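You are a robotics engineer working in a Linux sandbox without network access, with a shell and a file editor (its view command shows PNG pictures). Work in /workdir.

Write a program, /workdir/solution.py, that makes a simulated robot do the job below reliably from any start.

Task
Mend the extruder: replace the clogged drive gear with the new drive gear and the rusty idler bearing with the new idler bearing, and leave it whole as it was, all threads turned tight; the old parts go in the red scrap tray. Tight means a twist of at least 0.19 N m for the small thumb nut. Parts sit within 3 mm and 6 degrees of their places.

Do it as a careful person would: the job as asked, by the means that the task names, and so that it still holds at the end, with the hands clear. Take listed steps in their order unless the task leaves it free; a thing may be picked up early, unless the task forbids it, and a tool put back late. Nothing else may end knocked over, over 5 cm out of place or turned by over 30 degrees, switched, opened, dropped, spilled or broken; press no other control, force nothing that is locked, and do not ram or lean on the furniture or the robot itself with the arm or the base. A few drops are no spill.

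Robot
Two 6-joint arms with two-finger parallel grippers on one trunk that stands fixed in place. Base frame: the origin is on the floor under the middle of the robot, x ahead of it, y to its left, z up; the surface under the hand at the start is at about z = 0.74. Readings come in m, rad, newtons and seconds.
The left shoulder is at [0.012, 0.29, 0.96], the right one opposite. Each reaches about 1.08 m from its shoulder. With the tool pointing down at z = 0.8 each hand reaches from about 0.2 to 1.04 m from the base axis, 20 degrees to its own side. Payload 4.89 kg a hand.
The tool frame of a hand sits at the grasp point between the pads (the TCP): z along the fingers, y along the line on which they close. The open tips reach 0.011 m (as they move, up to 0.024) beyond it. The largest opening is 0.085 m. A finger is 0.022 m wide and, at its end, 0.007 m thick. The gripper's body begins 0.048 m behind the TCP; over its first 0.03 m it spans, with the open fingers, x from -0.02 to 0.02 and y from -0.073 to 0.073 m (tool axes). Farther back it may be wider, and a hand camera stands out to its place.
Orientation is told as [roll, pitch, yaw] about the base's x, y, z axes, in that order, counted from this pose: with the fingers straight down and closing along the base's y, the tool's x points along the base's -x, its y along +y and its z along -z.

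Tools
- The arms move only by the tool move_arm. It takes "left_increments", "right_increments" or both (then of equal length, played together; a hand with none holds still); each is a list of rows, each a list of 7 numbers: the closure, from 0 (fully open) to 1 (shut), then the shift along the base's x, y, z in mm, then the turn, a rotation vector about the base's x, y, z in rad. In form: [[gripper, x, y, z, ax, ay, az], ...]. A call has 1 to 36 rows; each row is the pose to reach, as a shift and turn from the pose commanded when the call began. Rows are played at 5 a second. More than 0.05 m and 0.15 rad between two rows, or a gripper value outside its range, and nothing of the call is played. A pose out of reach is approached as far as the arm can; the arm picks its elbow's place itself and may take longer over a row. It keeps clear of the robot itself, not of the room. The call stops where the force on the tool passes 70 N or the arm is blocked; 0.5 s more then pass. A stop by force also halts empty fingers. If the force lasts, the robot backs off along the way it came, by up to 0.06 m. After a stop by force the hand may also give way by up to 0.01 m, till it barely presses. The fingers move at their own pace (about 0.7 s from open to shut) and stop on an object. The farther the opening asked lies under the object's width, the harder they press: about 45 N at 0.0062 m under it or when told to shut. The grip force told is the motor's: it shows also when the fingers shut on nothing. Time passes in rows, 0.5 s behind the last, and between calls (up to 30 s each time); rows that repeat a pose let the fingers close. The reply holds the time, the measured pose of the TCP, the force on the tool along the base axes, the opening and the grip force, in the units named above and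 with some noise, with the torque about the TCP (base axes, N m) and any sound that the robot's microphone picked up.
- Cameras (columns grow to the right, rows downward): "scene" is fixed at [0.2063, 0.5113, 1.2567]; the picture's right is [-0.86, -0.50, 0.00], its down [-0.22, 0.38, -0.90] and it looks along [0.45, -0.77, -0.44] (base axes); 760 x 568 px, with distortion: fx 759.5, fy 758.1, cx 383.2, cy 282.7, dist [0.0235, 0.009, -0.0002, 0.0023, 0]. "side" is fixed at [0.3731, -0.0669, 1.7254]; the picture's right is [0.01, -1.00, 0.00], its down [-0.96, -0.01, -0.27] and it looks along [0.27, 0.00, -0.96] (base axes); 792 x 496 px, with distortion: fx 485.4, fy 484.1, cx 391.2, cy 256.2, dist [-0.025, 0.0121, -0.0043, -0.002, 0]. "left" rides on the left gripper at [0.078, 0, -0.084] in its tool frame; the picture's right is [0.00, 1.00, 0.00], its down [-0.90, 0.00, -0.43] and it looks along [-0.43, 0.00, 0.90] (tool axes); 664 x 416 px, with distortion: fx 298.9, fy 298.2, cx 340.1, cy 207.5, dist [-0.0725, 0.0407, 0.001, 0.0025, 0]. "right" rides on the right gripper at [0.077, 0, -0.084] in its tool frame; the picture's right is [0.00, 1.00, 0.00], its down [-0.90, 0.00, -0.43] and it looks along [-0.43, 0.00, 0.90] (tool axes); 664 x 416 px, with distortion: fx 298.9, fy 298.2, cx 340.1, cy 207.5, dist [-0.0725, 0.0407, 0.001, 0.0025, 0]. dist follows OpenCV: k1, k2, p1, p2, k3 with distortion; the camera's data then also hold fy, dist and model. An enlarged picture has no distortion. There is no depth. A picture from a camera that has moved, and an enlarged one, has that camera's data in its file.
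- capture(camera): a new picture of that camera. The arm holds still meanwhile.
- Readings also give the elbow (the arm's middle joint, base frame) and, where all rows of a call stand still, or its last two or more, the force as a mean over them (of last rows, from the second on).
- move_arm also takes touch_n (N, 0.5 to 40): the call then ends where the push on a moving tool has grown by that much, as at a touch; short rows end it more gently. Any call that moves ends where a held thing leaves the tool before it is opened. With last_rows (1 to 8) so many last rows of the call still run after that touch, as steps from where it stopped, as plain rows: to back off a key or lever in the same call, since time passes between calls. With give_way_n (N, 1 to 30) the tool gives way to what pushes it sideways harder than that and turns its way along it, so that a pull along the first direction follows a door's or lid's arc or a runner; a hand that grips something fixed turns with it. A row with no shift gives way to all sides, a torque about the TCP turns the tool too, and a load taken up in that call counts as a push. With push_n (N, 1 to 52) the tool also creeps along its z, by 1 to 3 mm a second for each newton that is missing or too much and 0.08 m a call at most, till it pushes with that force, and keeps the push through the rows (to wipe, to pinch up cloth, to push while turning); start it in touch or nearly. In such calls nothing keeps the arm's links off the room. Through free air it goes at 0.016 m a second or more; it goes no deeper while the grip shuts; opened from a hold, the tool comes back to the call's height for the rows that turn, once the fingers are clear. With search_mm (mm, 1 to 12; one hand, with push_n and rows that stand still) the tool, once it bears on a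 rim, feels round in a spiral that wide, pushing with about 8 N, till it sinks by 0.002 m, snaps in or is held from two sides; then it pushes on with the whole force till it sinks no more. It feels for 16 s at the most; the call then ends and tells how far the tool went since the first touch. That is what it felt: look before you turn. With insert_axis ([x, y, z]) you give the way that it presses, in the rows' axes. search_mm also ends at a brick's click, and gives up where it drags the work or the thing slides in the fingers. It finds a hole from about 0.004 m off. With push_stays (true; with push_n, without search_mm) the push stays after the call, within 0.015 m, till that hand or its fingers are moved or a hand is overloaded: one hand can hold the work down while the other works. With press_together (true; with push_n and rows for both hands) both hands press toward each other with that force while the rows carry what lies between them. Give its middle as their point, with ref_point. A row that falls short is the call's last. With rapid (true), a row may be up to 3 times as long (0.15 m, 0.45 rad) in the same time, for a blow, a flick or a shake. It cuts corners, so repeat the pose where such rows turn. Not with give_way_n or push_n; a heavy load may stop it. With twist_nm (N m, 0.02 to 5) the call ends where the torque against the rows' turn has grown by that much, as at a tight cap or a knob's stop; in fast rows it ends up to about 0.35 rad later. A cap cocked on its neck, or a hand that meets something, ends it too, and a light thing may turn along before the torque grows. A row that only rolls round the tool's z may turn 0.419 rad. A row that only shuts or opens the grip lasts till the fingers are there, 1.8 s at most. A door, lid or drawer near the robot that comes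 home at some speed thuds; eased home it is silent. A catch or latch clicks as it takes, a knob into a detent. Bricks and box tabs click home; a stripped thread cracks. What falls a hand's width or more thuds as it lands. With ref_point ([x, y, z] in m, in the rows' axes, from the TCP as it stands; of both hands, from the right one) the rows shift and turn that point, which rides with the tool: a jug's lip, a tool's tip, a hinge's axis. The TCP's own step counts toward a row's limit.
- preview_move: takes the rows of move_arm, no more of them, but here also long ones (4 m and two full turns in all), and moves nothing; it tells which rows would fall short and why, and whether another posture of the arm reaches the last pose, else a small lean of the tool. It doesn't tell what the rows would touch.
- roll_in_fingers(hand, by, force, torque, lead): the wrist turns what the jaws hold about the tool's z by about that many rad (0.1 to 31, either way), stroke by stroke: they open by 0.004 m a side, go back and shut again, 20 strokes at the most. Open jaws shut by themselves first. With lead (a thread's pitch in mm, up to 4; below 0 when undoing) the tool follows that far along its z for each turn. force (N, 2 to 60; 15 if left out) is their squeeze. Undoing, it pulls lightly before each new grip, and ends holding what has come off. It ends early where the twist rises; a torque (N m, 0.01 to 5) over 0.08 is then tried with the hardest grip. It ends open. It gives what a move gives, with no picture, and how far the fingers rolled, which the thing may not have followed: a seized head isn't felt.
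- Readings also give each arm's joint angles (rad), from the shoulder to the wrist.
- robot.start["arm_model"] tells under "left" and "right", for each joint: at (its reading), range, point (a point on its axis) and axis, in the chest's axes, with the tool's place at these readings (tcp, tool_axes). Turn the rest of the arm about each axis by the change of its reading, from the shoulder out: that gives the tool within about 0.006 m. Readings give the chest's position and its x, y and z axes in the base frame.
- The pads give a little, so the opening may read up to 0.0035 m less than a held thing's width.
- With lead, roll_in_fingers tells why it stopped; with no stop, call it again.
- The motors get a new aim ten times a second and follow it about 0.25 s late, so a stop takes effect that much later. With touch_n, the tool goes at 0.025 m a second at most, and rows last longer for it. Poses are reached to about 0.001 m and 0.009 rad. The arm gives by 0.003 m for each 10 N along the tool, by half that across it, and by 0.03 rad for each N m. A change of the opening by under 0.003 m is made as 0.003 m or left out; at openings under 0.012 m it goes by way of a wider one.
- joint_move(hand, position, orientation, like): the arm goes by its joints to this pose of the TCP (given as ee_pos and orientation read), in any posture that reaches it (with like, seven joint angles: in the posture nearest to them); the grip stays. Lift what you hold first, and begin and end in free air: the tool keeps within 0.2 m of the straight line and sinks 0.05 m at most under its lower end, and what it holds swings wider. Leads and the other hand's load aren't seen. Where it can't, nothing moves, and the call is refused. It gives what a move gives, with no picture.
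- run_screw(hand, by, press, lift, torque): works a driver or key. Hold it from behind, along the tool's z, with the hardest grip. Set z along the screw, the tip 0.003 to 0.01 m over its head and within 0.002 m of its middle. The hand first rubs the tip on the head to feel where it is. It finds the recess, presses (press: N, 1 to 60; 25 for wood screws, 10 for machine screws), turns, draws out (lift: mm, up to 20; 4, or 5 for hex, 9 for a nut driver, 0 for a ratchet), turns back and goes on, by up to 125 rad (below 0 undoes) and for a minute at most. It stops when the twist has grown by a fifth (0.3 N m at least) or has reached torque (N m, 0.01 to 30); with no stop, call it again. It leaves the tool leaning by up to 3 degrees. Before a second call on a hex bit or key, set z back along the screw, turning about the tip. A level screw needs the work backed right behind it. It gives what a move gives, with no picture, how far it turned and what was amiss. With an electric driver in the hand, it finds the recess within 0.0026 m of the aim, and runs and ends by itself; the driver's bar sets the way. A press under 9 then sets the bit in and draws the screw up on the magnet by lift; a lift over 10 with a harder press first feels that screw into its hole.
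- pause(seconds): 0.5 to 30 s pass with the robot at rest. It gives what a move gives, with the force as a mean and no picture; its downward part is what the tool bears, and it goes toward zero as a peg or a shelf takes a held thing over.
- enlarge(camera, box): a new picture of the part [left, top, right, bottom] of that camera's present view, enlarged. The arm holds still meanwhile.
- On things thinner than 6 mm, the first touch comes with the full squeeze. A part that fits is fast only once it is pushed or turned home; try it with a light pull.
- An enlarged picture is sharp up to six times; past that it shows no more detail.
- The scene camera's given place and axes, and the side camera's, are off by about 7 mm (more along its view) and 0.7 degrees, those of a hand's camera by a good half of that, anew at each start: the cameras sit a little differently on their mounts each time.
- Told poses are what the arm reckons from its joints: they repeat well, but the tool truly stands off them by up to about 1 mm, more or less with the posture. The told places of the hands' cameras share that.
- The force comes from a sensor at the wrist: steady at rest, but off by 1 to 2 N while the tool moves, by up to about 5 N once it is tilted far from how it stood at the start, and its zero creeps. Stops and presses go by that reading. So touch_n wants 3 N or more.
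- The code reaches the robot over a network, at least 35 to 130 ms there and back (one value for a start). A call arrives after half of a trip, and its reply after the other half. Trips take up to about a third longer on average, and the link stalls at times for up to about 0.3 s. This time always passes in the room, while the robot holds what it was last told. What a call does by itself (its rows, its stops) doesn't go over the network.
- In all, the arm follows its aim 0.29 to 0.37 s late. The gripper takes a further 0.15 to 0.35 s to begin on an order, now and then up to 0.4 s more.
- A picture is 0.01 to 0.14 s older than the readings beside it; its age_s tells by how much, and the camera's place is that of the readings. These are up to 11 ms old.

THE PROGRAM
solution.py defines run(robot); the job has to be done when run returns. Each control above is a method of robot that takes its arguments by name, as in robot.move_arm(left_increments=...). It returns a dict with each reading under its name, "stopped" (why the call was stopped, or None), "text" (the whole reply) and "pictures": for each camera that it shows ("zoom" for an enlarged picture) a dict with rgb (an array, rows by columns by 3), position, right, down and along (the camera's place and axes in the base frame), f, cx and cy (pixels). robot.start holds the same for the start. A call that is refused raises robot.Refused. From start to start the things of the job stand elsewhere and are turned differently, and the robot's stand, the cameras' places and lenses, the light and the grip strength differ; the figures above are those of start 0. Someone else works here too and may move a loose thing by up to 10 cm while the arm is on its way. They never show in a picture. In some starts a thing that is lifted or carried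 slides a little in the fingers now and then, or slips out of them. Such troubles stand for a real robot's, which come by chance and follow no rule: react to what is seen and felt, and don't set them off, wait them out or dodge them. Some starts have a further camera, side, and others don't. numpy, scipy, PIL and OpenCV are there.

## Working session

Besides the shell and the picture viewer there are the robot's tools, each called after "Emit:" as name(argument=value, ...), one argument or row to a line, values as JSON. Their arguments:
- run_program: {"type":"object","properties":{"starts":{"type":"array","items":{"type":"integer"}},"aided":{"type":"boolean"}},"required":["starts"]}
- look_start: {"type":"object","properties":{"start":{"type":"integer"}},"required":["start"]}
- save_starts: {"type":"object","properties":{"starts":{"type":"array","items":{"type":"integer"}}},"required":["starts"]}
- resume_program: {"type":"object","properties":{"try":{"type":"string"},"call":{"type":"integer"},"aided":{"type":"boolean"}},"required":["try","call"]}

Start 0 reads:
clock: 0.0
left_ee_pos: [0.5527, 0.0967, 1.0907]
left_orientation: [-0.005, 0.0, 0.003]
left_wrist_force: [-0.1, 0.2, -0.1]
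left_torque: [-0.03, -0.01, 0.0]
left_opening: 0.0851
left_finger_force: 0.0
left_joint angles: [0.351, 0.199, 0.0, 1.485, 1.684, 1.567, 0.353]
left_elbow: [0.136, 0.385, 1.3769]
right_ee_pos: [0.6944, -0.3573, 1.008]
right_orientation: [-0.002, 0.0, 0.002]
right_wrist_force: [0.3, -0.1, 0.1]
right_torque: [0.01, 0.04, 0.0]
right_opening: 0.0851
right_finger_force: 0.0
right_joint angles: [-0.113, 0.351, 0.0, 1.501, 1.854, 1.573, -0.113]
right_elbow: [0.2062, -0.4289, 1.359]
chest position: [-0.0001, 0.0, 0.96]
chest axes: [[1.0, 0.0004, 0.0], [-0.0004, 1.0, 0.0], [0.0, 0.0, 1.0]]
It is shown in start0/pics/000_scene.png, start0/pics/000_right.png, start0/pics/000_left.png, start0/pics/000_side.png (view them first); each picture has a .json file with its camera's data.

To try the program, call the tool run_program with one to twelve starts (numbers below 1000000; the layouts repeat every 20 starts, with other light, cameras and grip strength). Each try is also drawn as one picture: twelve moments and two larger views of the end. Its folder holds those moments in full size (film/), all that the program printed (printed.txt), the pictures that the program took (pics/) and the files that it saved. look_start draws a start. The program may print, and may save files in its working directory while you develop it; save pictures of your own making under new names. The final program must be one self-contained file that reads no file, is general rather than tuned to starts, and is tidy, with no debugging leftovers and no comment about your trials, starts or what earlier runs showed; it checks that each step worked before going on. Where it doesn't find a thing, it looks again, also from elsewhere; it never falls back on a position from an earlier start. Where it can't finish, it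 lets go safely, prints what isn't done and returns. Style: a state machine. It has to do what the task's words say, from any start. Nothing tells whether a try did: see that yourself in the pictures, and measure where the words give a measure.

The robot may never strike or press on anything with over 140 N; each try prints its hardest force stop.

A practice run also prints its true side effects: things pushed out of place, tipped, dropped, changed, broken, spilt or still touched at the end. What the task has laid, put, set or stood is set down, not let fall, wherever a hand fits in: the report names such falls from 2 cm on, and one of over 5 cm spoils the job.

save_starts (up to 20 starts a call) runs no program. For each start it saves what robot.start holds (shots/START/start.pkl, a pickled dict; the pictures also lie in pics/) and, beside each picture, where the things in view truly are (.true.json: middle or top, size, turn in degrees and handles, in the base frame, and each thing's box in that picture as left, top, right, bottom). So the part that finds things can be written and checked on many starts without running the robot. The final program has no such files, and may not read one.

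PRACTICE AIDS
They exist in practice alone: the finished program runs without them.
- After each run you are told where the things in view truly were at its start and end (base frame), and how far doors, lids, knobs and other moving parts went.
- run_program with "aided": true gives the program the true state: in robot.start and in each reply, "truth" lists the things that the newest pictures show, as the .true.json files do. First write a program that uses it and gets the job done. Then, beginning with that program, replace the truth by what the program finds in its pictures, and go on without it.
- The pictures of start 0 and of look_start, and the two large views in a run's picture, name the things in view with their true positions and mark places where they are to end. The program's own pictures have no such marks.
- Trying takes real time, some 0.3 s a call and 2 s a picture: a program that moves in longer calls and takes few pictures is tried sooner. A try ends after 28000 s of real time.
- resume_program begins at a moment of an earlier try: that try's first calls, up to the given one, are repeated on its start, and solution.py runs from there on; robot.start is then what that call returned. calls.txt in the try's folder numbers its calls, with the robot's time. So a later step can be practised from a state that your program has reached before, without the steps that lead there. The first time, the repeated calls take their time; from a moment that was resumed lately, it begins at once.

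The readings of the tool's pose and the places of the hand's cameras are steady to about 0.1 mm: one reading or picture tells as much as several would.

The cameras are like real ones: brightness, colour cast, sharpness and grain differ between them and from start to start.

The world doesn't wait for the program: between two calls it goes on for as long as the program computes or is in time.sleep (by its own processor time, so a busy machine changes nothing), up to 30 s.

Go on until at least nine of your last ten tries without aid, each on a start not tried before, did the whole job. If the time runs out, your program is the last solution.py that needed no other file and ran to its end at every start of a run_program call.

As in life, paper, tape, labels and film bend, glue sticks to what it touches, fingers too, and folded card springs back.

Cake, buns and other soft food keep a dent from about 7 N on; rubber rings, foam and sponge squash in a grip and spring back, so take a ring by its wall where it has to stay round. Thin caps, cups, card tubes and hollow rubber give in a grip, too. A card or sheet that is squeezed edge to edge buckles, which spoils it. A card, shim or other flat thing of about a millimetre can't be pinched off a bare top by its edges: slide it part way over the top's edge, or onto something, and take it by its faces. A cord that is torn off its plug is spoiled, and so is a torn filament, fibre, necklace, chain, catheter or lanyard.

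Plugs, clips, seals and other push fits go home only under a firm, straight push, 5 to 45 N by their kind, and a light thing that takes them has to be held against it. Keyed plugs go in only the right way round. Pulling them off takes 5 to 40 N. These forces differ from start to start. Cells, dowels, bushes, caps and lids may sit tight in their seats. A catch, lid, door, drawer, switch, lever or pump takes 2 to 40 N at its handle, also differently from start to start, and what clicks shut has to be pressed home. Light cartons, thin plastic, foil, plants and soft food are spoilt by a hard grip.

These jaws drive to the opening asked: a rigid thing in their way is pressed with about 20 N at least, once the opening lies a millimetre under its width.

```bash
cd /workdir; ls -laR . | head -60; nproc; free -g; python3 -c "import cv2, numpy, scipy; print(cv2.__version__, numpy.__version__, scipy.__version__)"
```

```text
.:
total 16
drwxr-xr-x  4 agent agent 4096 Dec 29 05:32 .
drwxr-xr-x 22 root  root  4096 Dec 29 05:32 ..
drwxr-xr-x  2 agent agent 4096 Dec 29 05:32 pics
drwxr-xr-x  3 agent agent 4096 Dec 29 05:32 start0

./pics:
total 8
drwxr-xr-x 2 agent agent 4096 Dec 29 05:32 .
drwxr-xr-x 4 agent agent 4096 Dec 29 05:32 ..

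./start0:
total 12
drwxr-xr-x 3 agent agent 4096 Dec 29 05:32 .
drwxr-xr-x 4 agent agent 4096 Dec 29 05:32 ..
drwxr-xr-x 2 agent agent 4096 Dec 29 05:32 pics

./start0/pics:
total 2024
drwxr-xr-x 2 agent agent   4096 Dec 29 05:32 .
drwxr-xr-x 3 agent agent   4096 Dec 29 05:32 ..
-rw-r--r-- 1 agent agent    272 Jan  1  1970 000_left.json
-rw-r--r-- 1 agent agent 416284 Jan  1  1970 000_left.png
-rw-r--r-- 1 agent agent    272 Jan  1  1970 000_right.json
-rw-r--r-- 1 agent agent 354357 Jan  1  1970 000_right.png
-rw-r--r-- 1 agent agent    276 Jan  1  1970 000_scene.json
-rw-r--r-- 1 agent agent 685582 Jan  1  1970 000_scene.png
-rw-r--r-- 1 agent agent    276 Jan  1  1970 000_side.json
-rw-r--r-- 1 agent agent 584888 Jan  1  1970 000_side.png
2
               total        used        free      shared  buff/cache   available
Mem:               3           0           3           0           0           3
Swap:              0           0           0
4.12.0 2.3.5 1.16.1
```

View /workdir/start0/pics/000_scene.png

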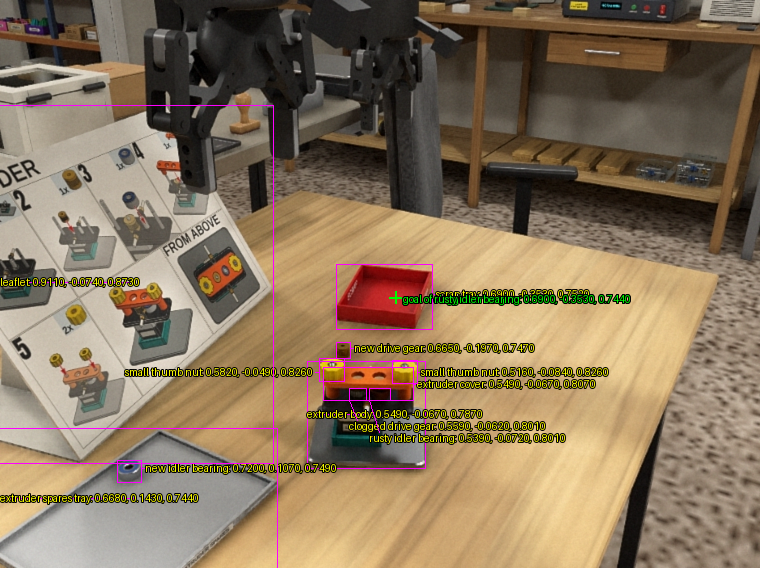

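View /workdir/start0/pics/000_right.png

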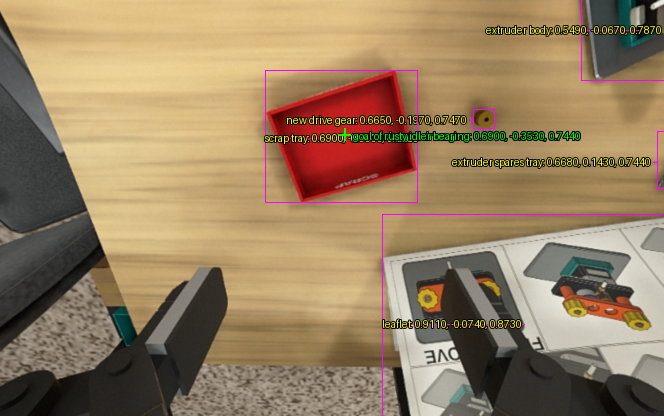

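View /workdir/start0/pics/000_left.png

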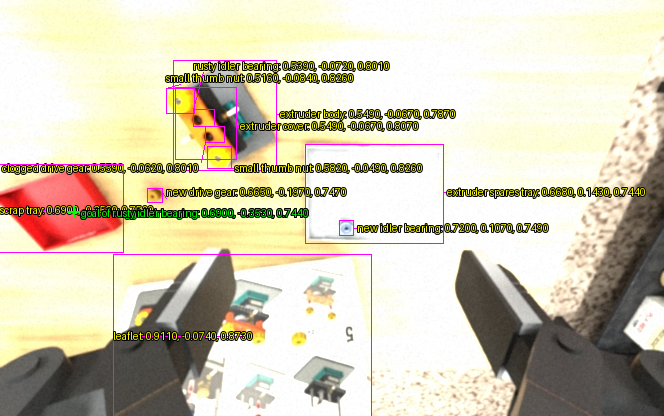

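View /workdir/start0/pics/000_side.png

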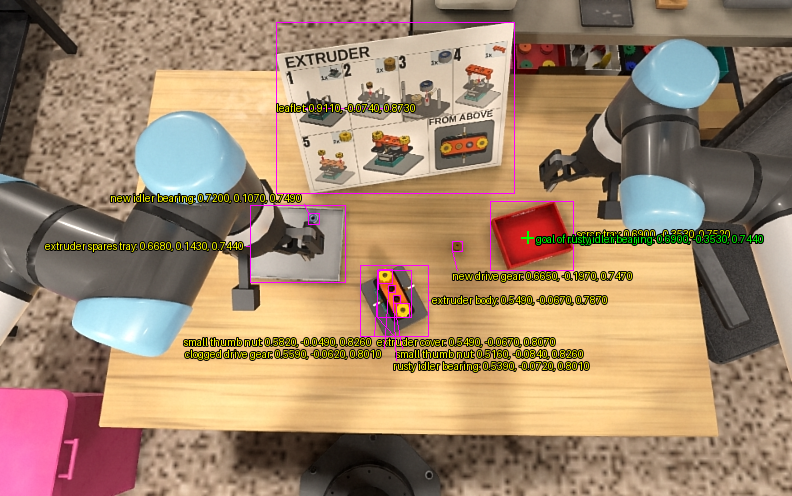

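Emit:
save_starts(
  starts=[0,1,2,3,4,5,6,7,8,9,10,11,12,13,14,15,16,17,18,19],
)

```text
shots/0: start.pkl, pics/000_scene.true.json, pics/000_right.true.json, pics/000_left.true.json, pics/000_side.true.json
shots/1: start.pkl, pics/000_scene.true.json, pics/000_right.true.json, pics/000_left.true.json, pics/000_side.true.json
shots/2: start.pkl, pics/000_scene.true.json, pics/000_right.true.json, pics/000_left.true.json, pics/000_side.true.json
shots/3: start.pkl, pics/000_scene.true.json, pics/000_right.true.json, pics/000_left.true.json, pics/000_side.true.json
shots/4: start.pkl, pics/000_scene.true.json, pics/000_right.true.json, pics/000_left.true.json, pics/000_side.true.json
shots/5: start.pkl, pics/000_scene.true.json, pics/000_right.true.json, pics/000_left.true.json, pics/000_side.true.json
shots/6: start.pkl, pics/000_scene.true.json, pics/000_right.true.json, pics/000_left.true.json, pics/000_side.true.json
shots/7: start.pkl, pics/000_scene.true.json, pics/000_right.true.json, pics/000_left.true.json, pics/000_side.true.json
shots/8: start.pkl, pics/000_scene.true.json, pics/000_right.true.json, pics/000_left.true.json, pics/000_side.true.json
shots/9: start.pkl, pics/000_scene.true.json, pics/000_right.true.json, pics/000_left.true.json, pics/000_side.true.json
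shots/10: start.pkl, pics/000_scene.true.json, pics/000_right.true.json, pics/000_left.true.json, pics/000_side.true.json
shots/11: start.pkl, pics/000_scene.true.json, pics/000_right.true.json, pics/000_left.true.json, pics/000_side.true.json
shots/12: start.pkl, pics/000_scene.true.json, pics/000_right.true.json, pics/000_left.true.json, pics/000_side.true.json
shots/13: start.pkl, pics/000_scene.true.json, pics/000_right.true.json, pics/000_left.true.json, pics/000_side.true.json
shots/14: start.pkl, pics/000_scene.true.json, pics/000_right.true.json, pics/000_left.true.json, pics/000_side.true.json
shots/15: start.pkl, pics/000_scene.true.json, pics/000_right.true.json, pics/000_left.true.json, pics/000_side.true.json
shots/16: start.pkl, pics/000_scene.true.json, pics/000_right.true.json, pics/000_left.true.json, pics/000_side.true.json
shots/17: start.pkl, pics/000_scene.true.json, pics/000_right.true.json, pics/000_left.true.json, pics/000_side.true.json
shots/18: start.pkl, pics/000_scene.true.json, pics/000_right.true.json, pics/000_left.true.json, pics/000_side.true.json
shots/19: start.pkl, pics/000_scene.true.json, pics/000_right.true.json, pics/000_left.true.json, pics/000_side.true.json
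```

```bash
cd /workdir; cat start0/pics/*.json; ls -R shots | head -40; pip list 2>/dev/null
```

```text
{"position": [0.475, 0.0968, 1.1756], "right": [-0.0039, 1.0, -0.004], "down": [0.9021, 0.0052, 0.4314], "along": [0.4314, -0.0019, -0.9021], "f": 298.9, "cx": 340.1, "cy": 207.5, "fy": 298.2, "dist": [-0.0725, 0.0407, 0.001, 0.0025, 0], "model": "radial", "age_s": 0.041}{"position": [0.618, -0.3568, 1.093], "right": [-0.0022, 1.0, -0.002], "down": [0.9019, 0.0029, 0.4321], "along": [0.4321, -0.0008, -0.9019], "f": 298.9, "cx": 340.1, "cy": 207.5, "fy": 298.2, "dist": [-0.0725, 0.0407, 0.001, 0.0025, 0], "model": "radial", "age_s": 0.018}{"position": [0.2063, 0.5113, 1.2567], "right": [-0.8639, -0.5036, 0.0], "down": [-0.2227, 0.3821, -0.8969], "along": [0.4517, -0.7749, -0.4422], "f": 759.5, "cx": 383.2, "cy": 282.7, "fy": 758.1, "dist": [0.0235, 0.009, -0.0002, 0.0023, 0], "model": "radial", "age_s": 0.099}{"position": [0.3731, -0.0669, 1.7254], "right": [0.0148, -0.9999, 0.0], "down": [-0.9636, -0.0143, -0.2668], "along": [0.2668, 0.004, -0.9638], "f": 485.4, "cx": 391.2, "cy": 256.2, "fy": 484.1, "dist": [-0.025, 0.0121, -0.0043, -0.002, 0], "model": "radial", "age_s": 0.102}shots:
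0
1
10
11
12
13
14
15
16
17
18
19
2
3
4
5
6
7
8
9

shots/0:
pics
start.pkl

shots/0/pics:
000_left.json
000_left.png
000_left.true.json
000_right.json
000_right.png
000_right.true.json
000_scene.json
000_scene.png
000_scene.true.json
000_side.json
000_side.png
000_side.true.json
```

```bash
cd /workdir; cat shots/0/pics/000_side.true.json; echo; python3 - <<'E'
import pickle
s=pickle.load(open('shots/0/start.pkl','rb'))
for k,v in s.items():
    if k=='pictures':
        for c,p in v.items(): print(c,{a:(b.shape if hasattr(b,'shape') else b) for a,b in p.items()})
    else: print(k,v)
E
python3 -V; python3 -c "import torch" ; python3 -c "import sklearn"; python3 -c "import matplotlib"; which gcc g++
```

```text
{"time_s": 0.0, "things": [{"name": "extruder body", "centre": [0.549, -0.067, 0.787], "size": [0.12, 0.1, 0.095], "yaw": -152.0, "tilt": 0, "foot_top_z": [0.74, 0.835], "box": [360, 265, 428, 336]}, {"name": "new drive gear", "centre": [0.665, -0.197, 0.747], "size": [0.018, 0.018, 0.014], "yaw": -149.0, "tilt": 0, "foot_top_z": [0.74, 0.754], "box": [452, 241, 462, 251]}, {"name": "new idler bearing", "centre": [0.72, 0.107, 0.749], "size": [0.022, 0.022, 0.01], "yaw": 66.0, "tilt": 0, "foot_top_z": [0.744, 0.754], "box": [308, 213, 319, 224]}, {"name": "extruder cover", "centre": [0.549, -0.067, 0.807], "size": [0.092, 0.032, 0.026], "yaw": -152.0, "tilt": 0, "foot_top_z": [0.794, 0.82], "box": [377, 270, 411, 317]}, {"name": "small thumb nut", "centre": [0.582, -0.049, 0.826], "size": [0.025, 0.025, 0.012], "yaw": -152.0, "tilt": 0, "foot_top_z": [0.82, 0.832], "box": [378, 269, 392, 283]}, {"name": "small thumb nut", "centre": [0.516, -0.084, 0.826], "size": [0.025, 0.025, 0.012], "yaw": -152.0, "tilt": 0, "foot_top_z": [0.82, 0.832], "box": [396, 303, 409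, 317]}, {"name": "clogged drive gear", "centre": [0.559, -0.062, 0.801], "size": [0.018, 0.018, 0.014], "yaw": -152.0, "tilt": 0, "foot_top_z": [0.794, 0.808], "box": [388, 285, 395, 292]}, {"name": "rusty idler bearing", "centre": [0.539, -0.072, 0.801], "size": [0.022, 0.022, 0.01], "yaw": -152.0, "tilt": 0, "foot_top_z": [0.796, 0.806], "box": [393, 295, 400, 303]}, {"name": "red scrap tray", "top": [0.69, -0.353, 0.744], "size": [0.128, 0.098], "yaw": -73.0}, {"name": "scrap tray", "centre": [0.69, -0.353, 0.752], "size": [0.14, 0.11, 0.024], "yaw": -73.0, "tilt": 0, "foot_top_z": [0.74, 0.764], "box": [490, 201, 573, 270]}, {"name": "extruder spares tray", "centre": [0.668, 0.143, 0.744], "size": [0.2, 0.16, 0.009], "yaw": -91.0, "tilt": 0, "foot_top_z": [0.74, 0.749], "box": [250, 205, 345, 282]}, {"name": "leaflet", "centre": [0.911, -0.074, 0.873], "size": [0.42, 0.193, 0.265], "yaw": -80.0, "tilt": 0, "foot_top_z": [0.74, 1.005], "box": [276, 22, 514, 193]}]}
stopped None
text clock: 0.0
left_ee_pos: [0.5527, 0.0967, 1.0907]
left_orientation: [-0.005, 0.0, 0.003]
left_wrist_force: [-0.1, 0.2, -0.1]
left_torque: [-0.03, -0.01, 0.0]
left_opening: 0.0851
left_finger_force: 0.0
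left_joint angles: [0.351, 0.199, 0.0, 1.485, 1.684, 1.567, 0.353]
left_elbow: [0.136, 0.385, 1.3769]
right_ee_pos: [0.6944, -0.3573, 1.008]
right_orientation: [-0.002, 0.0, 0.002]
right_wrist_force: [0.3, -0.1, 0.1]
right_torque: [0.01, 0.04, 0.0]
right_opening: 0.0851
right_finger_force: 0.0
right_joint angles: [-0.113, 0.351, 0.0, 1.501, 1.854, 1.573, -0.113]
right_elbow: [0.2062, -0.4289, 1.359]
chest position: [-0.0001, 0.0, 0.96]
chest axes: [[1.0, 0.0004, 0.0], [-0.0004, 1.0, 0.0], [0.0, 0.0, 1.0]]
clock 0.0
left_ee_pos [0.5527, 0.0967, 1.0907]
left_orientation [-0.005, 0.0, 0.003]
left_wrist_force [-0.1, 0.2, -0.1]
left_torque [-0.03, -0.01, 0.0]
left_opening 0.0851
left_finger_force 0.0
left_joint angles [0.351, 0.199, 0.0, 1.485, 1.684, 1.567, 0.353]
left_elbow [0.136, 0.385, 1.3769]
right_ee_pos [0.6944, -0.3573, 1.008]
right_orientation [-0.002, 0.0, 0.002]
right_wrist_force [0.3, -0.1, 0.1]
right_torque [0.01, 0.04, 0.0]
right_opening 0.0851
right_finger_force 0.0
right_joint angles [-0.113, 0.351, 0.0, 1.501, 1.854, 1.573, -0.113]
right_elbow [0.2062, -0.4289, 1.359]
chest position [-0.0001, 0.0, 0.96]
chest axes [[1.0, 0.0004, 0.0], [-0.0004, 1.0, 0.0], [0.0, 0.0, 1.0]]
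scene {'position': (3,), 'right': (3,), 'down': (3,), 'along': (3,), 'f': 759.5, 'cx': 383.2, 'cy': 282.7, 'fy': 758.1, 'dist': (5,), 'model': 'radial', 'age_s': 0.099, 'rgb': (568, 760, 3)}
right {'position': (3,), 'right': (3,), 'down': (3,), 'along': (3,), 'f': 298.9, 'cx': 340.1, 'cy': 207.5, 'fy': 298.2, 'dist': (5,), 'model': 'radial', 'age_s': 0.018, 'rgb': (416, 664, 3)}
left {'position': (3,), 'right': (3,), 'down': (3,), 'along': (3,), 'f': 298.9, 'cx': 340.1, 'cy': 207.5, 'fy': 298.2, 'dist': (5,), 'model': 'radial', 'age_s': 0.041, 'rgb': (416, 664, 3)}
side {'position': (3,), 'right': (3,), 'down': (3,), 'along': (3,), 'f': 485.4, 'cx': 391.2, 'cy': 256.2, 'fy': 484.1, 'dist': (5,), 'model': 'radial', 'age_s': 0.102, 'rgb': (496, 792, 3)}
arm_model {'left': {'at': [0.35029, 0.19879, 0.00017, 1.48458, 1.68512, 1.56678, 0.35273], 'range': [[-2.96706, 2.96706], [-1.65806, 1.95477], [0.0, 0.0], [0.03491, 2.86234], [-1.15192, 4.76475], [-2.96706, 2.96706], [-3.05433, 3.05433]], 'point': [[0.06, 0.42, 0.0], [0.0126, 0.2904, 0.0], [0.0126, 0.2904, 0.0], [0.1364, 0.3846, 0.4166], [0.5023, 0.251, 0.3726], [0.4587, 0.1317, 0.3726], [0.5527, 0.0969, 0.2727]], 'axis': [[0.0, 0.0, -1.0], [0.3431, 0.9393, 0.0], [0.0, 0.0, 0.0], [0.3431, 0.9393, 0.0], [-0.3431, -0.9393, 0.0], [0.9393, -0.3431, 0.0016], [-0.0001, 0.0044, 1.0]], 'slides': [False, False, False, False, False, False, False], 'tcp': [0.5527, 0.0963, 0.1307], 'tool_axes': [[-1.0, -0.0025, -0.0001], [-0.0025, 1.0, -0.0044], [0.0001, -0.0044, -1.0]]}, 'right': {'at': [-0.1131, 0.35151, 0.0, 1.50116, 1.85389, 1.57289, -0.11397], 'range': [[-2.96706, 2.96706], [-1.65806, 1.95477], [0.0, 0.0], [0.03491, 2.86234], [-1.15192, 4.76475], [-2.96706, 2.96706], [-3.05433, 3.05433]], 'point': [[0.06, -0.42, 0.0], [0.0756, -0.2829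, 0.0], [0.0756, -0.2829, 0.0], [0.2062, -0.4296, 0.399], [0.5803, -0.4721, 0.2899], [0.5947, -0.3459, 0.2899], [0.6941, -0.3574, 0.19]], 'axis': [[0.0, 0.0, 1.0], [0.1129, 0.9936, 0.0], [0.0, 0.0, 0.0], [0.1129, 0.9936, 0.0], [-0.1129, -0.9936, 0.0], [-0.9936, 0.1129, -0.001], [0.0008, -0.0023, -1.0]], 'slides': [False, False, False, False, False, False, False], 'tcp': [0.6942, -0.3577, 0.048], 'tool_axes': [[-1.0, -0.0008, -0.0008], [-0.0008, 1.0, -0.0023], [0.0008, -0.0023, -1.0]]}}
Python 3.13.15Traceback (most recent call last):
  File "<string>", line 1, in <module>
    import torch
ModuleNotFoundError: No module named 'torch'
Traceback (most recent call last):
  File "<string>", line 1, in <module>
    import sklearn
ModuleNotFoundError: No module named 'sklearn'
Traceback (most recent call last):
  File "<string>", line 1, in <module>
    import matplotlib
ModuleNotFoundError: No module named 'matplotlib'
which: no gcc in (/usr/local/sbin:/usr/local/bin:/usr/sbin:/usr/bin:/sbin:/bin)
which: no g++ in (/usr/local/sbin:/usr/local/bin:/usr/sbin:/usr/bin:/sbin:/bin)
```

```bash
cd /workdir; python3 - <<'E'
import json,glob,pickle
for s in range(20):
    T={}
    for f in sorted(glob.glob(f'shots/{s}/pics/*.true.json')):
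        for t in json.load(open(f))['things']:
            T[(t['name'],tuple(t.get('centre',t.get('top'))))]=t
    st=pickle.load(open(f'shots/{s}/start.pkl','rb'))
    print('---',s,list(st['pictures']),st['left_ee_pos'],st['right_ee_pos'],st['chest position'],st['left_orientation'])
    for k in sorted(T):
        t=T[k]
        if k[0] in('red scrap tray',):continue
        print('  ',k[0],k[1],t['size'],t['yaw'],t.get('tilt'))
E
```

```text
--- 0 ['scene', 'right', 'left', 'side'] [0.5527, 0.0967, 1.0907] [0.6944, -0.3573, 1.008] [-0.0001, 0.0, 0.96] [-0.005, 0.0, 0.003]
   clogged drive gear (0.559, -0.062, 0.801) [0.018, 0.018, 0.014] -152.0 0
   extruder body (0.549, -0.067, 0.787) [0.12, 0.1, 0.095] -152.0 0
   extruder cover (0.549, -0.067, 0.807) [0.092, 0.032, 0.026] -152.0 0
   extruder spares tray (0.668, 0.143, 0.744) [0.2, 0.16, 0.009] -91.0 0
   leaflet (0.911, -0.074, 0.873) [0.42, 0.193, 0.265] -80.0 0
   new drive gear (0.665, -0.197, 0.747) [0.018, 0.018, 0.014] -149.0 0
   new idler bearing (0.72, 0.107, 0.749) [0.022, 0.022, 0.01] 66.0 0
   rusty idler bearing (0.539, -0.072, 0.801) [0.022, 0.022, 0.01] -152.0 0
   scrap tray (0.69, -0.353, 0.752) [0.14, 0.11, 0.024] -73.0 0
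   small thumb nut (0.516, -0.084, 0.826) [0.025, 0.025, 0.012] -152.0 0
   small thumb nut (0.582, -0.049, 0.826) [0.025, 0.025, 0.012] -152.0 0
--- 1 ['scene', 'right', 'left', 'side'] [0.5444, 0.1336, 1.061] [0.5759, -0.3903, 1.0218] [0.0, 0.0, 0.96] [0.0, 0.0, 0.001]
   clogged drive gear (0.535, -0.102, 0.801) [0.018, 0.018, 0.014] -40.0 0
   extruder body (0.543, -0.109, 0.787) [0.12, 0.1, 0.095] -40.0 0
   extruder cover (0.543, -0.109, 0.807) [0.092, 0.032, 0.026] -40.0 0
   extruder spares tray (0.612, 0.215, 0.744) [0.2, 0.16, 0.009] -102.0 0
   leaflet (0.837, -0.023, 0.873) [0.42, 0.193, 0.265] -93.0 0
   new drive gear (0.597, 0.295, 0.751) [0.018, 0.018, 0.014] 151.0 0
   new idler bearing (0.568, 0.046, 0.745) [0.022, 0.022, 0.01] -31.0 0
   rusty idler bearing (0.552, -0.116, 0.801) [0.022, 0.022, 0.01] -40.0 0
   scrap tray (0.643, -0.321, 0.752) [0.14, 0.11, 0.024] -93.0 0
   small thumb nut (0.515, -0.085, 0.826) [0.025, 0.025, 0.012] -40.0 0
   small thumb nut (0.572, -0.132, 0.826) [0.025, 0.025, 0.012] -40.0 0
--- 2 ['scene', 'right', 'left', 'side'] [0.5403, 0.1493, 1.0873] [0.6632, -0.4004, 1.0734] [0.0, -0.0001, 0.9599] [0.0, 0.0, 0.0]
   clogged drive gear (0.56, -0.012, 0.801) [0.018, 0.018, 0.014] -60.0 0
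   extruder body (0.565, -0.022, 0.787) [0.12, 0.1, 0.095] -60.0 0
   extruder cover (0.565, -0.022, 0.807) [0.092, 0.032, 0.026] -60.0 0
   extruder spares tray (0.677, 0.264, 0.744) [0.2, 0.16, 0.009] -90.0 0
   new drive gear (0.723, 0.224, 0.751) [0.018, 0.018, 0.014] 110.0 0
   new idler bearing (0.659, 0.097, 0.745) [0.022, 0.022, 0.01] 140.0 0
   rusty idler bearing (0.571, -0.031, 0.801) [0.022, 0.022, 0.01] -60.0 0
   scrap tray (0.668, -0.257, 0.752) [0.14, 0.11, 0.024] -82.0 0
   small thumb nut (0.547, 0.01, 0.826) [0.025, 0.025, 0.012] -60.0 0
   small thumb nut (0.584, -0.054, 0.826) [0.025, 0.025, 0.012] -60.0 0
--- 3 ['scene', 'right', 'left', 'side'] [0.529, 0.2896, 1.05] [0.5981, -0.216, 1.0336] [-0.0, -0.0, 0.9598] [-0.002, 0.0, -0.002]
   clogged drive gear (0.583, 0.025, 0.801) [0.018, 0.018, 0.014] -98.0 0
   extruder body (0.581, 0.014, 0.787) [0.12, 0.1, 0.095] -98.0 0
   extruder cover (0.581, 0.014, 0.807) [0.092, 0.032, 0.026] -98.0 0
   extruder spares tray (0.644, 0.225, 0.744) [0.2, 0.16, 0.009] -96.0 0
   leaflet (0.887, 0.019, 0.873) [0.42, 0.193, 0.265] -93.0 0
   new drive gear (0.695, 0.042, 0.747) [0.018, 0.018, 0.014] -169.0 0
   new idler bearing (0.622, 0.291, 0.749) [0.022, 0.022, 0.01] 53.0 0
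   rusty idler bearing (0.58, 0.003, 0.801) [0.022, 0.022, 0.01] -98.0 0
   scrap tray (0.655, -0.28, 0.752) [0.14, 0.11, 0.024] -88.0 0
   small thumb nut (0.576, -0.022, 0.826) [0.025, 0.025, 0.012] -98.0 0
   small thumb nut (0.587, 0.051, 0.826) [0.025, 0.025, 0.012] -98.0 0
--- 4 ['scene', 'right', 'left', 'side'] [0.547, 0.1252, 1.0231] [0.5668, -0.3648, 1.0542] [-0.0001, -0.0, 0.96] [0.0, -0.002, 0.001]
   clogged drive gear (0.486, -0.054, 0.801) [0.018, 0.018, 0.014] -100.0 0
   extruder body (0.484, -0.065, 0.787) [0.12, 0.1, 0.095] -100.0 0
   extruder cover (0.484, -0.065, 0.807) [0.092, 0.032, 0.026] -100.0 0
   extruder spares tray (0.65, 0.227, 0.744) [0.2, 0.16, 0.009] -77.0 0
   leaflet (0.869, -0.066, 0.873) [0.42, 0.193, 0.265] -91.0 0
   new drive gear (0.641, 0.072, 0.747) [0.018, 0.018, 0.014] 13.0 0
   new idler bearing (0.558, 0.049, 0.745) [0.022, 0.022, 0.01] 156.0 0
   rusty idler bearing (0.482, -0.076, 0.801) [0.022, 0.022, 0.01] -100.0 0
   scrap tray (0.619, -0.268, 0.752) [0.14, 0.11, 0.024] -97.0 0
   small thumb nut (0.477, -0.101, 0.826) [0.025, 0.025, 0.012] -100.0 0
   small thumb nut (0.49, -0.028, 0.826) [0.025, 0.025, 0.012] -100.0 0
--- 5 ['scene', 'right', 'left', 'side'] [0.5486, 0.2879, 1.0665] [0.5238, -0.1997, 1.0003] [0.0, -0.0002, 0.9598] [-0.002, -0.002, 0.0]
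   clogged drive gear (0.568, 0.046, 0.801) [0.018, 0.018, 0.014] -107.0 0
   extruder body (0.565, 0.036, 0.787) [0.12, 0.1, 0.095] -107.0 0
   extruder cover (0.565, 0.036, 0.807) [0.092, 0.032, 0.026] -107.0 0
   extruder spares tray (0.641, 0.248, 0.744) [0.2, 0.16, 0.009] -91.0 0
   new drive gear (0.672, 0.113, 0.747) [0.018, 0.018, 0.014] 179.0 0
   new idler bearing (0.66, 0.199, 0.749) [0.022, 0.022, 0.01] 179.0 0
   rusty idler bearing (0.562, 0.025, 0.801) [0.022, 0.022, 0.01] -107.0 0
   scrap tray (0.607, -0.213, 0.752) [0.14, 0.11, 0.024] -83.0 0
   small thumb nut (0.554, 0.0, 0.826) [0.025, 0.025, 0.012] -107.0 0
   small thumb nut (0.576, 0.071, 0.826) [0.025, 0.025, 0.012] -107.0 0
--- 6 ['scene', 'right', 'left', 'side'] [0.6065, 0.3497, 1.0237] [0.5488, -0.113, 1.0405] [0.0, -0.0001, 0.9599] [0.0, -0.002, 0.0]
   clogged drive gear (0.47, 0.087, 0.801) [0.018, 0.018, 0.014] -70.0 0
   extruder body (0.474, 0.077, 0.787) [0.12, 0.1, 0.095] -70.0 0
   extruder cover (0.474, 0.077, 0.807) [0.092, 0.032, 0.026] -70.0 0
   extruder spares tray (0.568, 0.344, 0.744) [0.2, 0.16, 0.009] -89.0 0
   leaflet (0.793, 0.064, 0.873) [0.42, 0.193, 0.265] -85.0 0
   new drive gear (0.623, 0.112, 0.747) [0.018, 0.018, 0.014] -5.0 0
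   new idler bearing (0.595, 0.393, 0.749) [0.022, 0.022, 0.01] -38.0 0
   rusty idler bearing (0.478, 0.066, 0.801) [0.022, 0.022, 0.01] -70.0 0
   scrap tray (0.569, -0.101, 0.752) [0.14, 0.11, 0.024] -63.0 0
   small thumb nut (0.461, 0.111, 0.826) [0.025, 0.025, 0.012] -70.0 0
   small thumb nut (0.487, 0.042, 0.826) [0.025, 0.025, 0.012] -70.0 0
--- 7 ['scene', 'right', 'left', 'side'] [0.551, 0.2396, 1.0037] [0.5257, -0.1937, 1.0578] [-0.0001, 0.0, 0.9601] [0.0, 0.0, 0.0]
   clogged drive gear (0.621, -0.001, 0.801) [0.018, 0.018, 0.014] -51.0 0
   extruder body (0.628, -0.01, 0.787) [0.12, 0.1, 0.095] -51.0 0
   extruder cover (0.628, -0.01, 0.807) [0.092, 0.032, 0.026] -51.0 0
   extruder spares tray (0.658, 0.298, 0.744) [0.2, 0.16, 0.009] -92.0 0
   leaflet (0.881, 0.058, 0.873) [0.42, 0.193, 0.265] -93.0 0
   new drive gear (0.658, 0.135, 0.747) [0.018, 0.018, 0.014] -49.0 0
   new idler bearing (0.48, 0.215, 0.745) [0.022, 0.022, 0.01] 1.0 0
   rusty idler bearing (0.635, -0.018, 0.801) [0.022, 0.022, 0.01] -51.0 0
   scrap tray (0.677, -0.211, 0.752) [0.14, 0.11, 0.024] -90.0 0
   small thumb nut (0.604, 0.019, 0.826) [0.025, 0.025, 0.012] -51.0 0
   small thumb nut (0.651, -0.039, 0.826) [0.025, 0.025, 0.012] -51.0 0
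--- 8 ['scene', 'right', 'left', 'side'] [0.581, 0.2436, 1.0375] [0.643, -0.2626, 1.0645] [0.0, 0.0, 0.9601] [0.0, 0.0, 0.0]
   clogged drive gear (0.568, 0.022, 0.801) [0.018, 0.018, 0.014] -120.0 0
   extruder body (0.562, 0.012, 0.787) [0.12, 0.1, 0.095] -120.0 0
   extruder cover (0.562, 0.012, 0.807) [0.092, 0.032, 0.026] -120.0 0
   extruder spares tray (0.677, 0.266, 0.744) [0.2, 0.16, 0.009] -109.0 0
   leaflet (0.932, -0.018, 0.873) [0.42, 0.193, 0.265] -100.0 0
   new drive gear (0.723, 0.006, 0.747) [0.018, 0.018, 0.014] 169.0 0
   new idler bearing (0.622, -0.1, 0.745) [0.022, 0.022, 0.01] -160.0 0
   rusty idler bearing (0.557, 0.003, 0.801) [0.022, 0.022, 0.01] -120.0 0
   scrap tray (0.652, -0.274, 0.752) [0.14, 0.11, 0.024] -89.0 0
   small thumb nut (0.544, -0.02, 0.826) [0.025, 0.025, 0.012] -120.0 0
   small thumb nut (0.581, 0.045, 0.826) [0.025, 0.025, 0.012] -120.0 0
--- 9 ['scene', 'right', 'left', 'side'] [0.6067, 0.2595, 1.0258] [0.6683, -0.3229, 1.0358] [0.0001, -0.0001, 0.96] [-0.001, 0.0, 0.002]
   clogged drive gear (0.642, 0.022, 0.801) [0.018, 0.018, 0.014] -140.0 0
   extruder body (0.634, 0.015, 0.787) [0.12, 0.1, 0.095] -140.0 0
   extruder cover (0.634, 0.015, 0.807) [0.092, 0.032, 0.026] -140.0 0
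   extruder spares tray (0.688, 0.247, 0.744) [0.2, 0.16, 0.009] -77.0 0
   new drive gear (0.626, 0.23, 0.751) [0.018, 0.018, 0.014] -22.0 0
   new idler bearing (0.463, 0.048, 0.745) [0.022, 0.022, 0.01] -83.0 0
   rusty idler bearing (0.625, 0.008, 0.801) [0.022, 0.022, 0.01] -140.0 0
   scrap tray (0.66, -0.27, 0.752) [0.14, 0.11, 0.024] -99.0 0
   small thumb nut (0.606, -0.009, 0.826) [0.025, 0.025, 0.012] -140.0 0
   small thumb nut (0.662, 0.039, 0.826) [0.025, 0.025, 0.012] -140.0 0
--- 10 ['scene', 'right', 'left', 'side'] [0.6192, 0.1689, 1.0343] [0.5695, -0.2568, 1.0901] [0.0001, 0.0001, 0.9601] [0.0, 0.0, 0.0]
   clogged drive gear (0.605, -0.007, 0.801) [0.018, 0.018, 0.014] -106.0 0
   extruder body (0.602, -0.018, 0.787) [0.12, 0.1, 0.095] -106.0 0
   extruder cover (0.602, -0.018, 0.807) [0.092, 0.032, 0.026] -106.0 0
   extruder spares tray (0.593, 0.207, 0.744) [0.2, 0.16, 0.009] -99.0 0
   leaflet (0.824, -0.086, 0.873) [0.42, 0.193, 0.265] -84.0 0
   new drive gear (0.491, -0.139, 0.747) [0.018, 0.018, 0.014] 64.0 0
   new idler bearing (0.508, -0.024, 0.745) [0.022, 0.022, 0.01] -97.0 0
   rusty idler bearing (0.599, -0.028, 0.801) [0.022, 0.022, 0.01] -106.0 0
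   scrap tray (0.58, -0.292, 0.752) [0.14, 0.11, 0.024] -108.0 0
   small thumb nut (0.591, -0.053, 0.826) [0.025, 0.025, 0.012] -106.0 0
   small thumb nut (0.612, 0.018, 0.826) [0.025, 0.025, 0.012] -106.0 0
--- 11 ['scene', 'right', 'left', 'side'] [0.6232, 0.3916, 1.0955] [0.5869, -0.218, 1.0782] [0.0, 0.0001, 0.96] [0.0, 0.0, 0.0]
   clogged drive gear (0.601, 0.091, 0.801) [0.018, 0.018, 0.014] -98.0 0
   extruder body (0.599, 0.08, 0.787) [0.12, 0.1, 0.095] -98.0 0
   extruder cover (0.599, 0.08, 0.807) [0.092, 0.032, 0.026] -98.0 0
   extruder spares tray (0.695, 0.321, 0.744) [0.2, 0.16, 0.009] -103.0 0
   new drive gear (0.73, -0.064, 0.747) [0.018, 0.018, 0.014] -64.0 0
   new idler bearing (0.489, 0.118, 0.745) [0.022, 0.022, 0.01] -50.0 0
   rusty idler bearing (0.598, 0.07, 0.801) [0.022, 0.022, 0.01] -98.0 0
   scrap tray (0.677, -0.222, 0.752) [0.14, 0.11, 0.024] -89.0 0
   small thumb nut (0.594, 0.044, 0.826) [0.025, 0.025, 0.012] -98.0 0
   small thumb nut (0.604, 0.117, 0.826) [0.025, 0.025, 0.012] -98.0 0
--- 12 ['scene', 'right', 'left', 'side'] [0.6415, 0.3028, 1.0477] [0.5494, -0.3105, 1.0881] [0.0, -0.0001, 0.96] [0.0, 0.002, 0.0]
   clogged drive gear (0.657, -0.048, 0.801) [0.018, 0.018, 0.014] -74.0 0
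   extruder body (0.66, -0.058, 0.787) [0.12, 0.1, 0.095] -74.0 0
   extruder cover (0.66, -0.058, 0.807) [0.092, 0.032, 0.026] -74.0 0
   extruder spares tray (0.65, 0.276, 0.744) [0.2, 0.16, 0.009] -110.0 0
   new drive gear (0.71, 0.05, 0.747) [0.018, 0.018, 0.014] 77.0 0
   new idler bearing (0.651, 0.365, 0.749) [0.022, 0.022, 0.01] -167.0 0
   rusty idler bearing (0.663, -0.069, 0.801) [0.022, 0.022, 0.01] -74.0 0
   scrap tray (0.712, -0.268, 0.752) [0.14, 0.11, 0.024] -90.0 0
   small thumb nut (0.65, -0.023, 0.826) [0.025, 0.025, 0.012] -74.0 0
   small thumb nut (0.67, -0.094, 0.826) [0.025, 0.025, 0.012] -74.0 0
--- 13 ['scene', 'right', 'left', 'side'] [0.5384, 0.1581, 1.0696] [0.5429, -0.2396, 1.069] [0.0001, 0.0001, 0.96] [0.003, 0.0, 0.0]
   clogged drive gear (0.643, -0.009, 0.801) [0.018, 0.018, 0.014] -62.0 0
   extruder body (0.649, -0.019, 0.787) [0.12, 0.1, 0.095] -62.0 0
   extruder cover (0.649, -0.019, 0.807) [0.092, 0.032, 0.026] -62.0 0
   extruder spares tray (0.644, 0.273, 0.744) [0.2, 0.16, 0.009] -95.0 0
   new drive gear (0.588, 0.256, 0.751) [0.018, 0.018, 0.014] -149.0 0
   new idler bearing (0.729, 0.113, 0.745) [0.022, 0.022, 0.01] -176.0 0
   rusty idler bearing (0.654, -0.029, 0.801) [0.022, 0.022, 0.01] -62.0 0
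   scrap tray (0.675, -0.216, 0.752) [0.14, 0.11, 0.024] -112.0 0
   small thumb nut (0.631, 0.014, 0.826) [0.025, 0.025, 0.012] -62.0 0
   small thumb nut (0.666, -0.052, 0.826) [0.025, 0.025, 0.012] -62.0 0
--- 14 ['scene', 'right', 'left', 'side'] [0.4972, 0.2591, 1.1029] [0.6041, -0.151, 1.0569] [0.0002, 0.0002, 0.9601] [0.001, -0.002, 0.0]
   clogged drive gear (0.578, 0.092, 0.801) [0.018, 0.018, 0.014] -105.0 0
   extruder body (0.575, 0.081, 0.787) [0.12, 0.1, 0.095] -105.0 0
   extruder cover (0.575, 0.081, 0.807) [0.092, 0.032, 0.026] -105.0 0
   extruder spares tray (0.636, 0.304, 0.744) [0.2, 0.16, 0.009] -92.0 0
   leaflet (0.888, 0.088, 0.873) [0.42, 0.193, 0.265] -92.0 0
   new drive gear (0.455, 0.262, 0.747) [0.018, 0.018, 0.014] 68.0 0
   new idler bearing (0.7, 0.036, 0.745) [0.022, 0.022, 0.01] 116.0 0
   rusty idler bearing (0.573, 0.07, 0.801) [0.022, 0.022, 0.01] -105.0 0
   scrap tray (0.606, -0.137, 0.752) [0.14, 0.11, 0.024] -112.0 0
   small thumb nut (0.566, 0.045, 0.826) [0.025, 0.025, 0.012] -105.0 0
   small thumb nut (0.585, 0.117, 0.826) [0.025, 0.025, 0.012] -105.0 0
--- 15 ['scene', 'right', 'left', 'side'] [0.5448, 0.13, 1.0762] [0.6362, -0.4317, 1.0126] [-0.0001, 0.0, 0.9598] [0.0, 0.0, 0.0]
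   clogged drive gear (0.607, -0.102, 0.801) [0.018, 0.018, 0.014] -98.0 0
   extruder body (0.605, -0.113, 0.787) [0.12, 0.1, 0.095] -98.0 0
   extruder cover (0.605, -0.113, 0.807) [0.092, 0.032, 0.026] -98.0 0
   extruder spares tray (0.725, 0.19, 0.744) [0.2, 0.16, 0.009] -90.0 0
   new drive gear (0.754, 0.057, 0.747) [0.018, 0.018, 0.014] 49.0 0
   new idler bearing (0.497, 0.014, 0.745) [0.022, 0.022, 0.01] 57.0 0
   rusty idler bearing (0.604, -0.124, 0.801) [0.022, 0.022, 0.01] -98.0 0
   scrap tray (0.746, -0.274, 0.752) [0.14, 0.11, 0.024] -84.0 0
   small thumb nut (0.6, -0.15, 0.826) [0.025, 0.025, 0.012] -98.0 0
   small thumb nut (0.61, -0.077, 0.826) [0.025, 0.025, 0.012] -98.0 0
--- 16 ['scene', 'right', 'left', 'side'] [0.6466, 0.3108, 1.0557] [0.5668, -0.2091, 1.0204] [0.0001, -0.0, 0.96] [-0.002, 0.0, 0.002]
   clogged drive gear (0.752, -0.011, 0.801) [0.018, 0.018, 0.014] -112.0 0
   extruder body (0.747, -0.022, 0.787) [0.12, 0.1, 0.095] -112.0 0
   extruder cover (0.747, -0.022, 0.807) [0.092, 0.032, 0.026] -112.0 0
   extruder spares tray (0.737, 0.249, 0.744) [0.2, 0.16, 0.009] -82.0 0
   new drive gear (0.673, 0.325, 0.751) [0.018, 0.018, 0.014] 39.0 0
   new idler bearing (0.718, 0.294, 0.749) [0.022, 0.022, 0.01] 130.0 0
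   rusty idler bearing (0.743, -0.032, 0.801) [0.022, 0.022, 0.01] -112.0 0
   scrap tray (0.728, -0.24, 0.752) [0.14, 0.11, 0.024] -112.0 0
   small thumb nut (0.733, -0.056, 0.826) [0.025, 0.025, 0.012] -112.0 0
   small thumb nut (0.761, 0.013, 0.826) [0.025, 0.025, 0.012] -112.0 0
--- 17 ['scene', 'right', 'left', 'side'] [0.5512, 0.1011, 1.0431] [0.5512, -0.4817, 1.0808] [0.0, -0.0, 0.9601] [0.0, 0.0, 0.002]
   clogged drive gear (0.578, -0.147, 0.801) [0.018, 0.018, 0.014] -61.0 0
   extruder body (0.583, -0.156, 0.787) [0.12, 0.1, 0.095] -61.0 0
   extruder cover (0.583, -0.156, 0.807) [0.092, 0.032, 0.026] -61.0 0
   extruder spares tray (0.693, 0.164, 0.744) [0.2, 0.16, 0.009] -82.0 0
   new drive gear (0.768, -0.189, 0.747) [0.018, 0.018, 0.014] 74.0 0
   new idler bearing (0.724, -0.024, 0.745) [0.022, 0.022, 0.01] 142.0 0
   rusty idler bearing (0.589, -0.166, 0.801) [0.022, 0.022, 0.01] -61.0 0
   scrap tray (0.702, -0.359, 0.752) [0.14, 0.11, 0.024] -94.0 0
   small thumb nut (0.565, -0.124, 0.826) [0.025, 0.025, 0.012] -61.0 0
   small thumb nut (0.601, -0.189, 0.826) [0.025, 0.025, 0.012] -61.0 0
--- 18 ['scene', 'right', 'left', 'side'] [0.5498, 0.1096, 1.0187] [0.6095, -0.4049, 1.0541] [-0.0001, -0.0001, 0.96] [0.0, 0.0, 0.0]
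   clogged drive gear (0.569, -0.066, 0.801) [0.018, 0.018, 0.014] -83.0 0
   extruder body (0.57, -0.077, 0.787) [0.12, 0.1, 0.095] -83.0 0
   extruder cover (0.57, -0.077, 0.807) [0.092, 0.032, 0.026] -83.0 0
   extruder spares tray (0.687, 0.28, 0.744) [0.2, 0.16, 0.009] -97.0 0
   leaflet (0.91, 0.0, 0.873) [0.42, 0.193, 0.265] -86.0 0
   new drive gear (0.749, 0.142, 0.747) [0.018, 0.018, 0.014] 125.0 0
   new idler bearing (0.693, 0.091, 0.745) [0.022, 0.022, 0.01] 145.0 0
   rusty idler bearing (0.571, -0.088, 0.801) [0.022, 0.022, 0.01] -83.0 0
   scrap tray (0.695, -0.276, 0.752) [0.14, 0.11, 0.024] -92.0 0
   small thumb nut (0.566, -0.04, 0.826) [0.025, 0.025, 0.012] -83.0 0
   small thumb nut (0.574, -0.113, 0.826) [0.025, 0.025, 0.012] -83.0 0
--- 19 ['scene', 'right', 'left', 'side'] [0.6401, 0.2224, 1.0634] [0.6213, -0.3265, 1.0743] [0.0003, -0.0001, 0.96] [0.0, 0.0, 0.0]
   clogged drive gear (0.649, -0.016, 0.801) [0.018, 0.018, 0.014] -63.0 0
   extruder body (0.654, -0.026, 0.787) [0.12, 0.1, 0.095] -63.0 0
   extruder cover (0.654, -0.026, 0.807) [0.092, 0.032, 0.026] -63.0 0
   extruder spares tray (0.682, 0.301, 0.744) [0.2, 0.16, 0.009] -88.0 0
   leaflet (0.905, 0.033, 0.873) [0.42, 0.193, 0.265] -98.0 0
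   new drive gear (0.499, 0.15, 0.747) [0.018, 0.018, 0.014] 111.0 0
   new idler bearing (0.722, 0.159, 0.745) [0.022, 0.022, 0.01] -109.0 0
   rusty idler bearing (0.659, -0.036, 0.801) [0.022, 0.022, 0.01] -63.0 0
   scrap tray (0.642, -0.226, 0.752) [0.14, 0.11, 0.024] -100.0 0
   small thumb nut (0.637, 0.007, 0.826) [0.025, 0.025, 0.012] -63.0 0
   small thumb nut (0.671, -0.059, 0.826) [0.025, 0.025, 0.012] -63.0 0
```

```bash
cd /workdir; mkdir -p dev; python3 - <<'E'
import cv2,numpy as np
for cam,sz in(('scene',(400,300)),('side',(400,250)),('left',(400,250)),('right',(400,250))):
    ims=[]
    for s in range(20):
        im=cv2.imread(f'shots/{s}/pics/000_{cam}.png')
        im=cv2.resize(im,sz,interpolation=cv2.INTER_AREA) if im is not None else np.zeros((sz[1],sz[0],3),np.uint8)
        cv2.putText(im,str(s),(5,20),0,.7,(255,0,255),2)
        ims.append(im)
    cv2.imwrite(f'dev/m_{cam}.png',np.vstack([np.hstack(ims[i*4:i*4+4]) for i in range(5)]))
E
```

```text
(no output)
```

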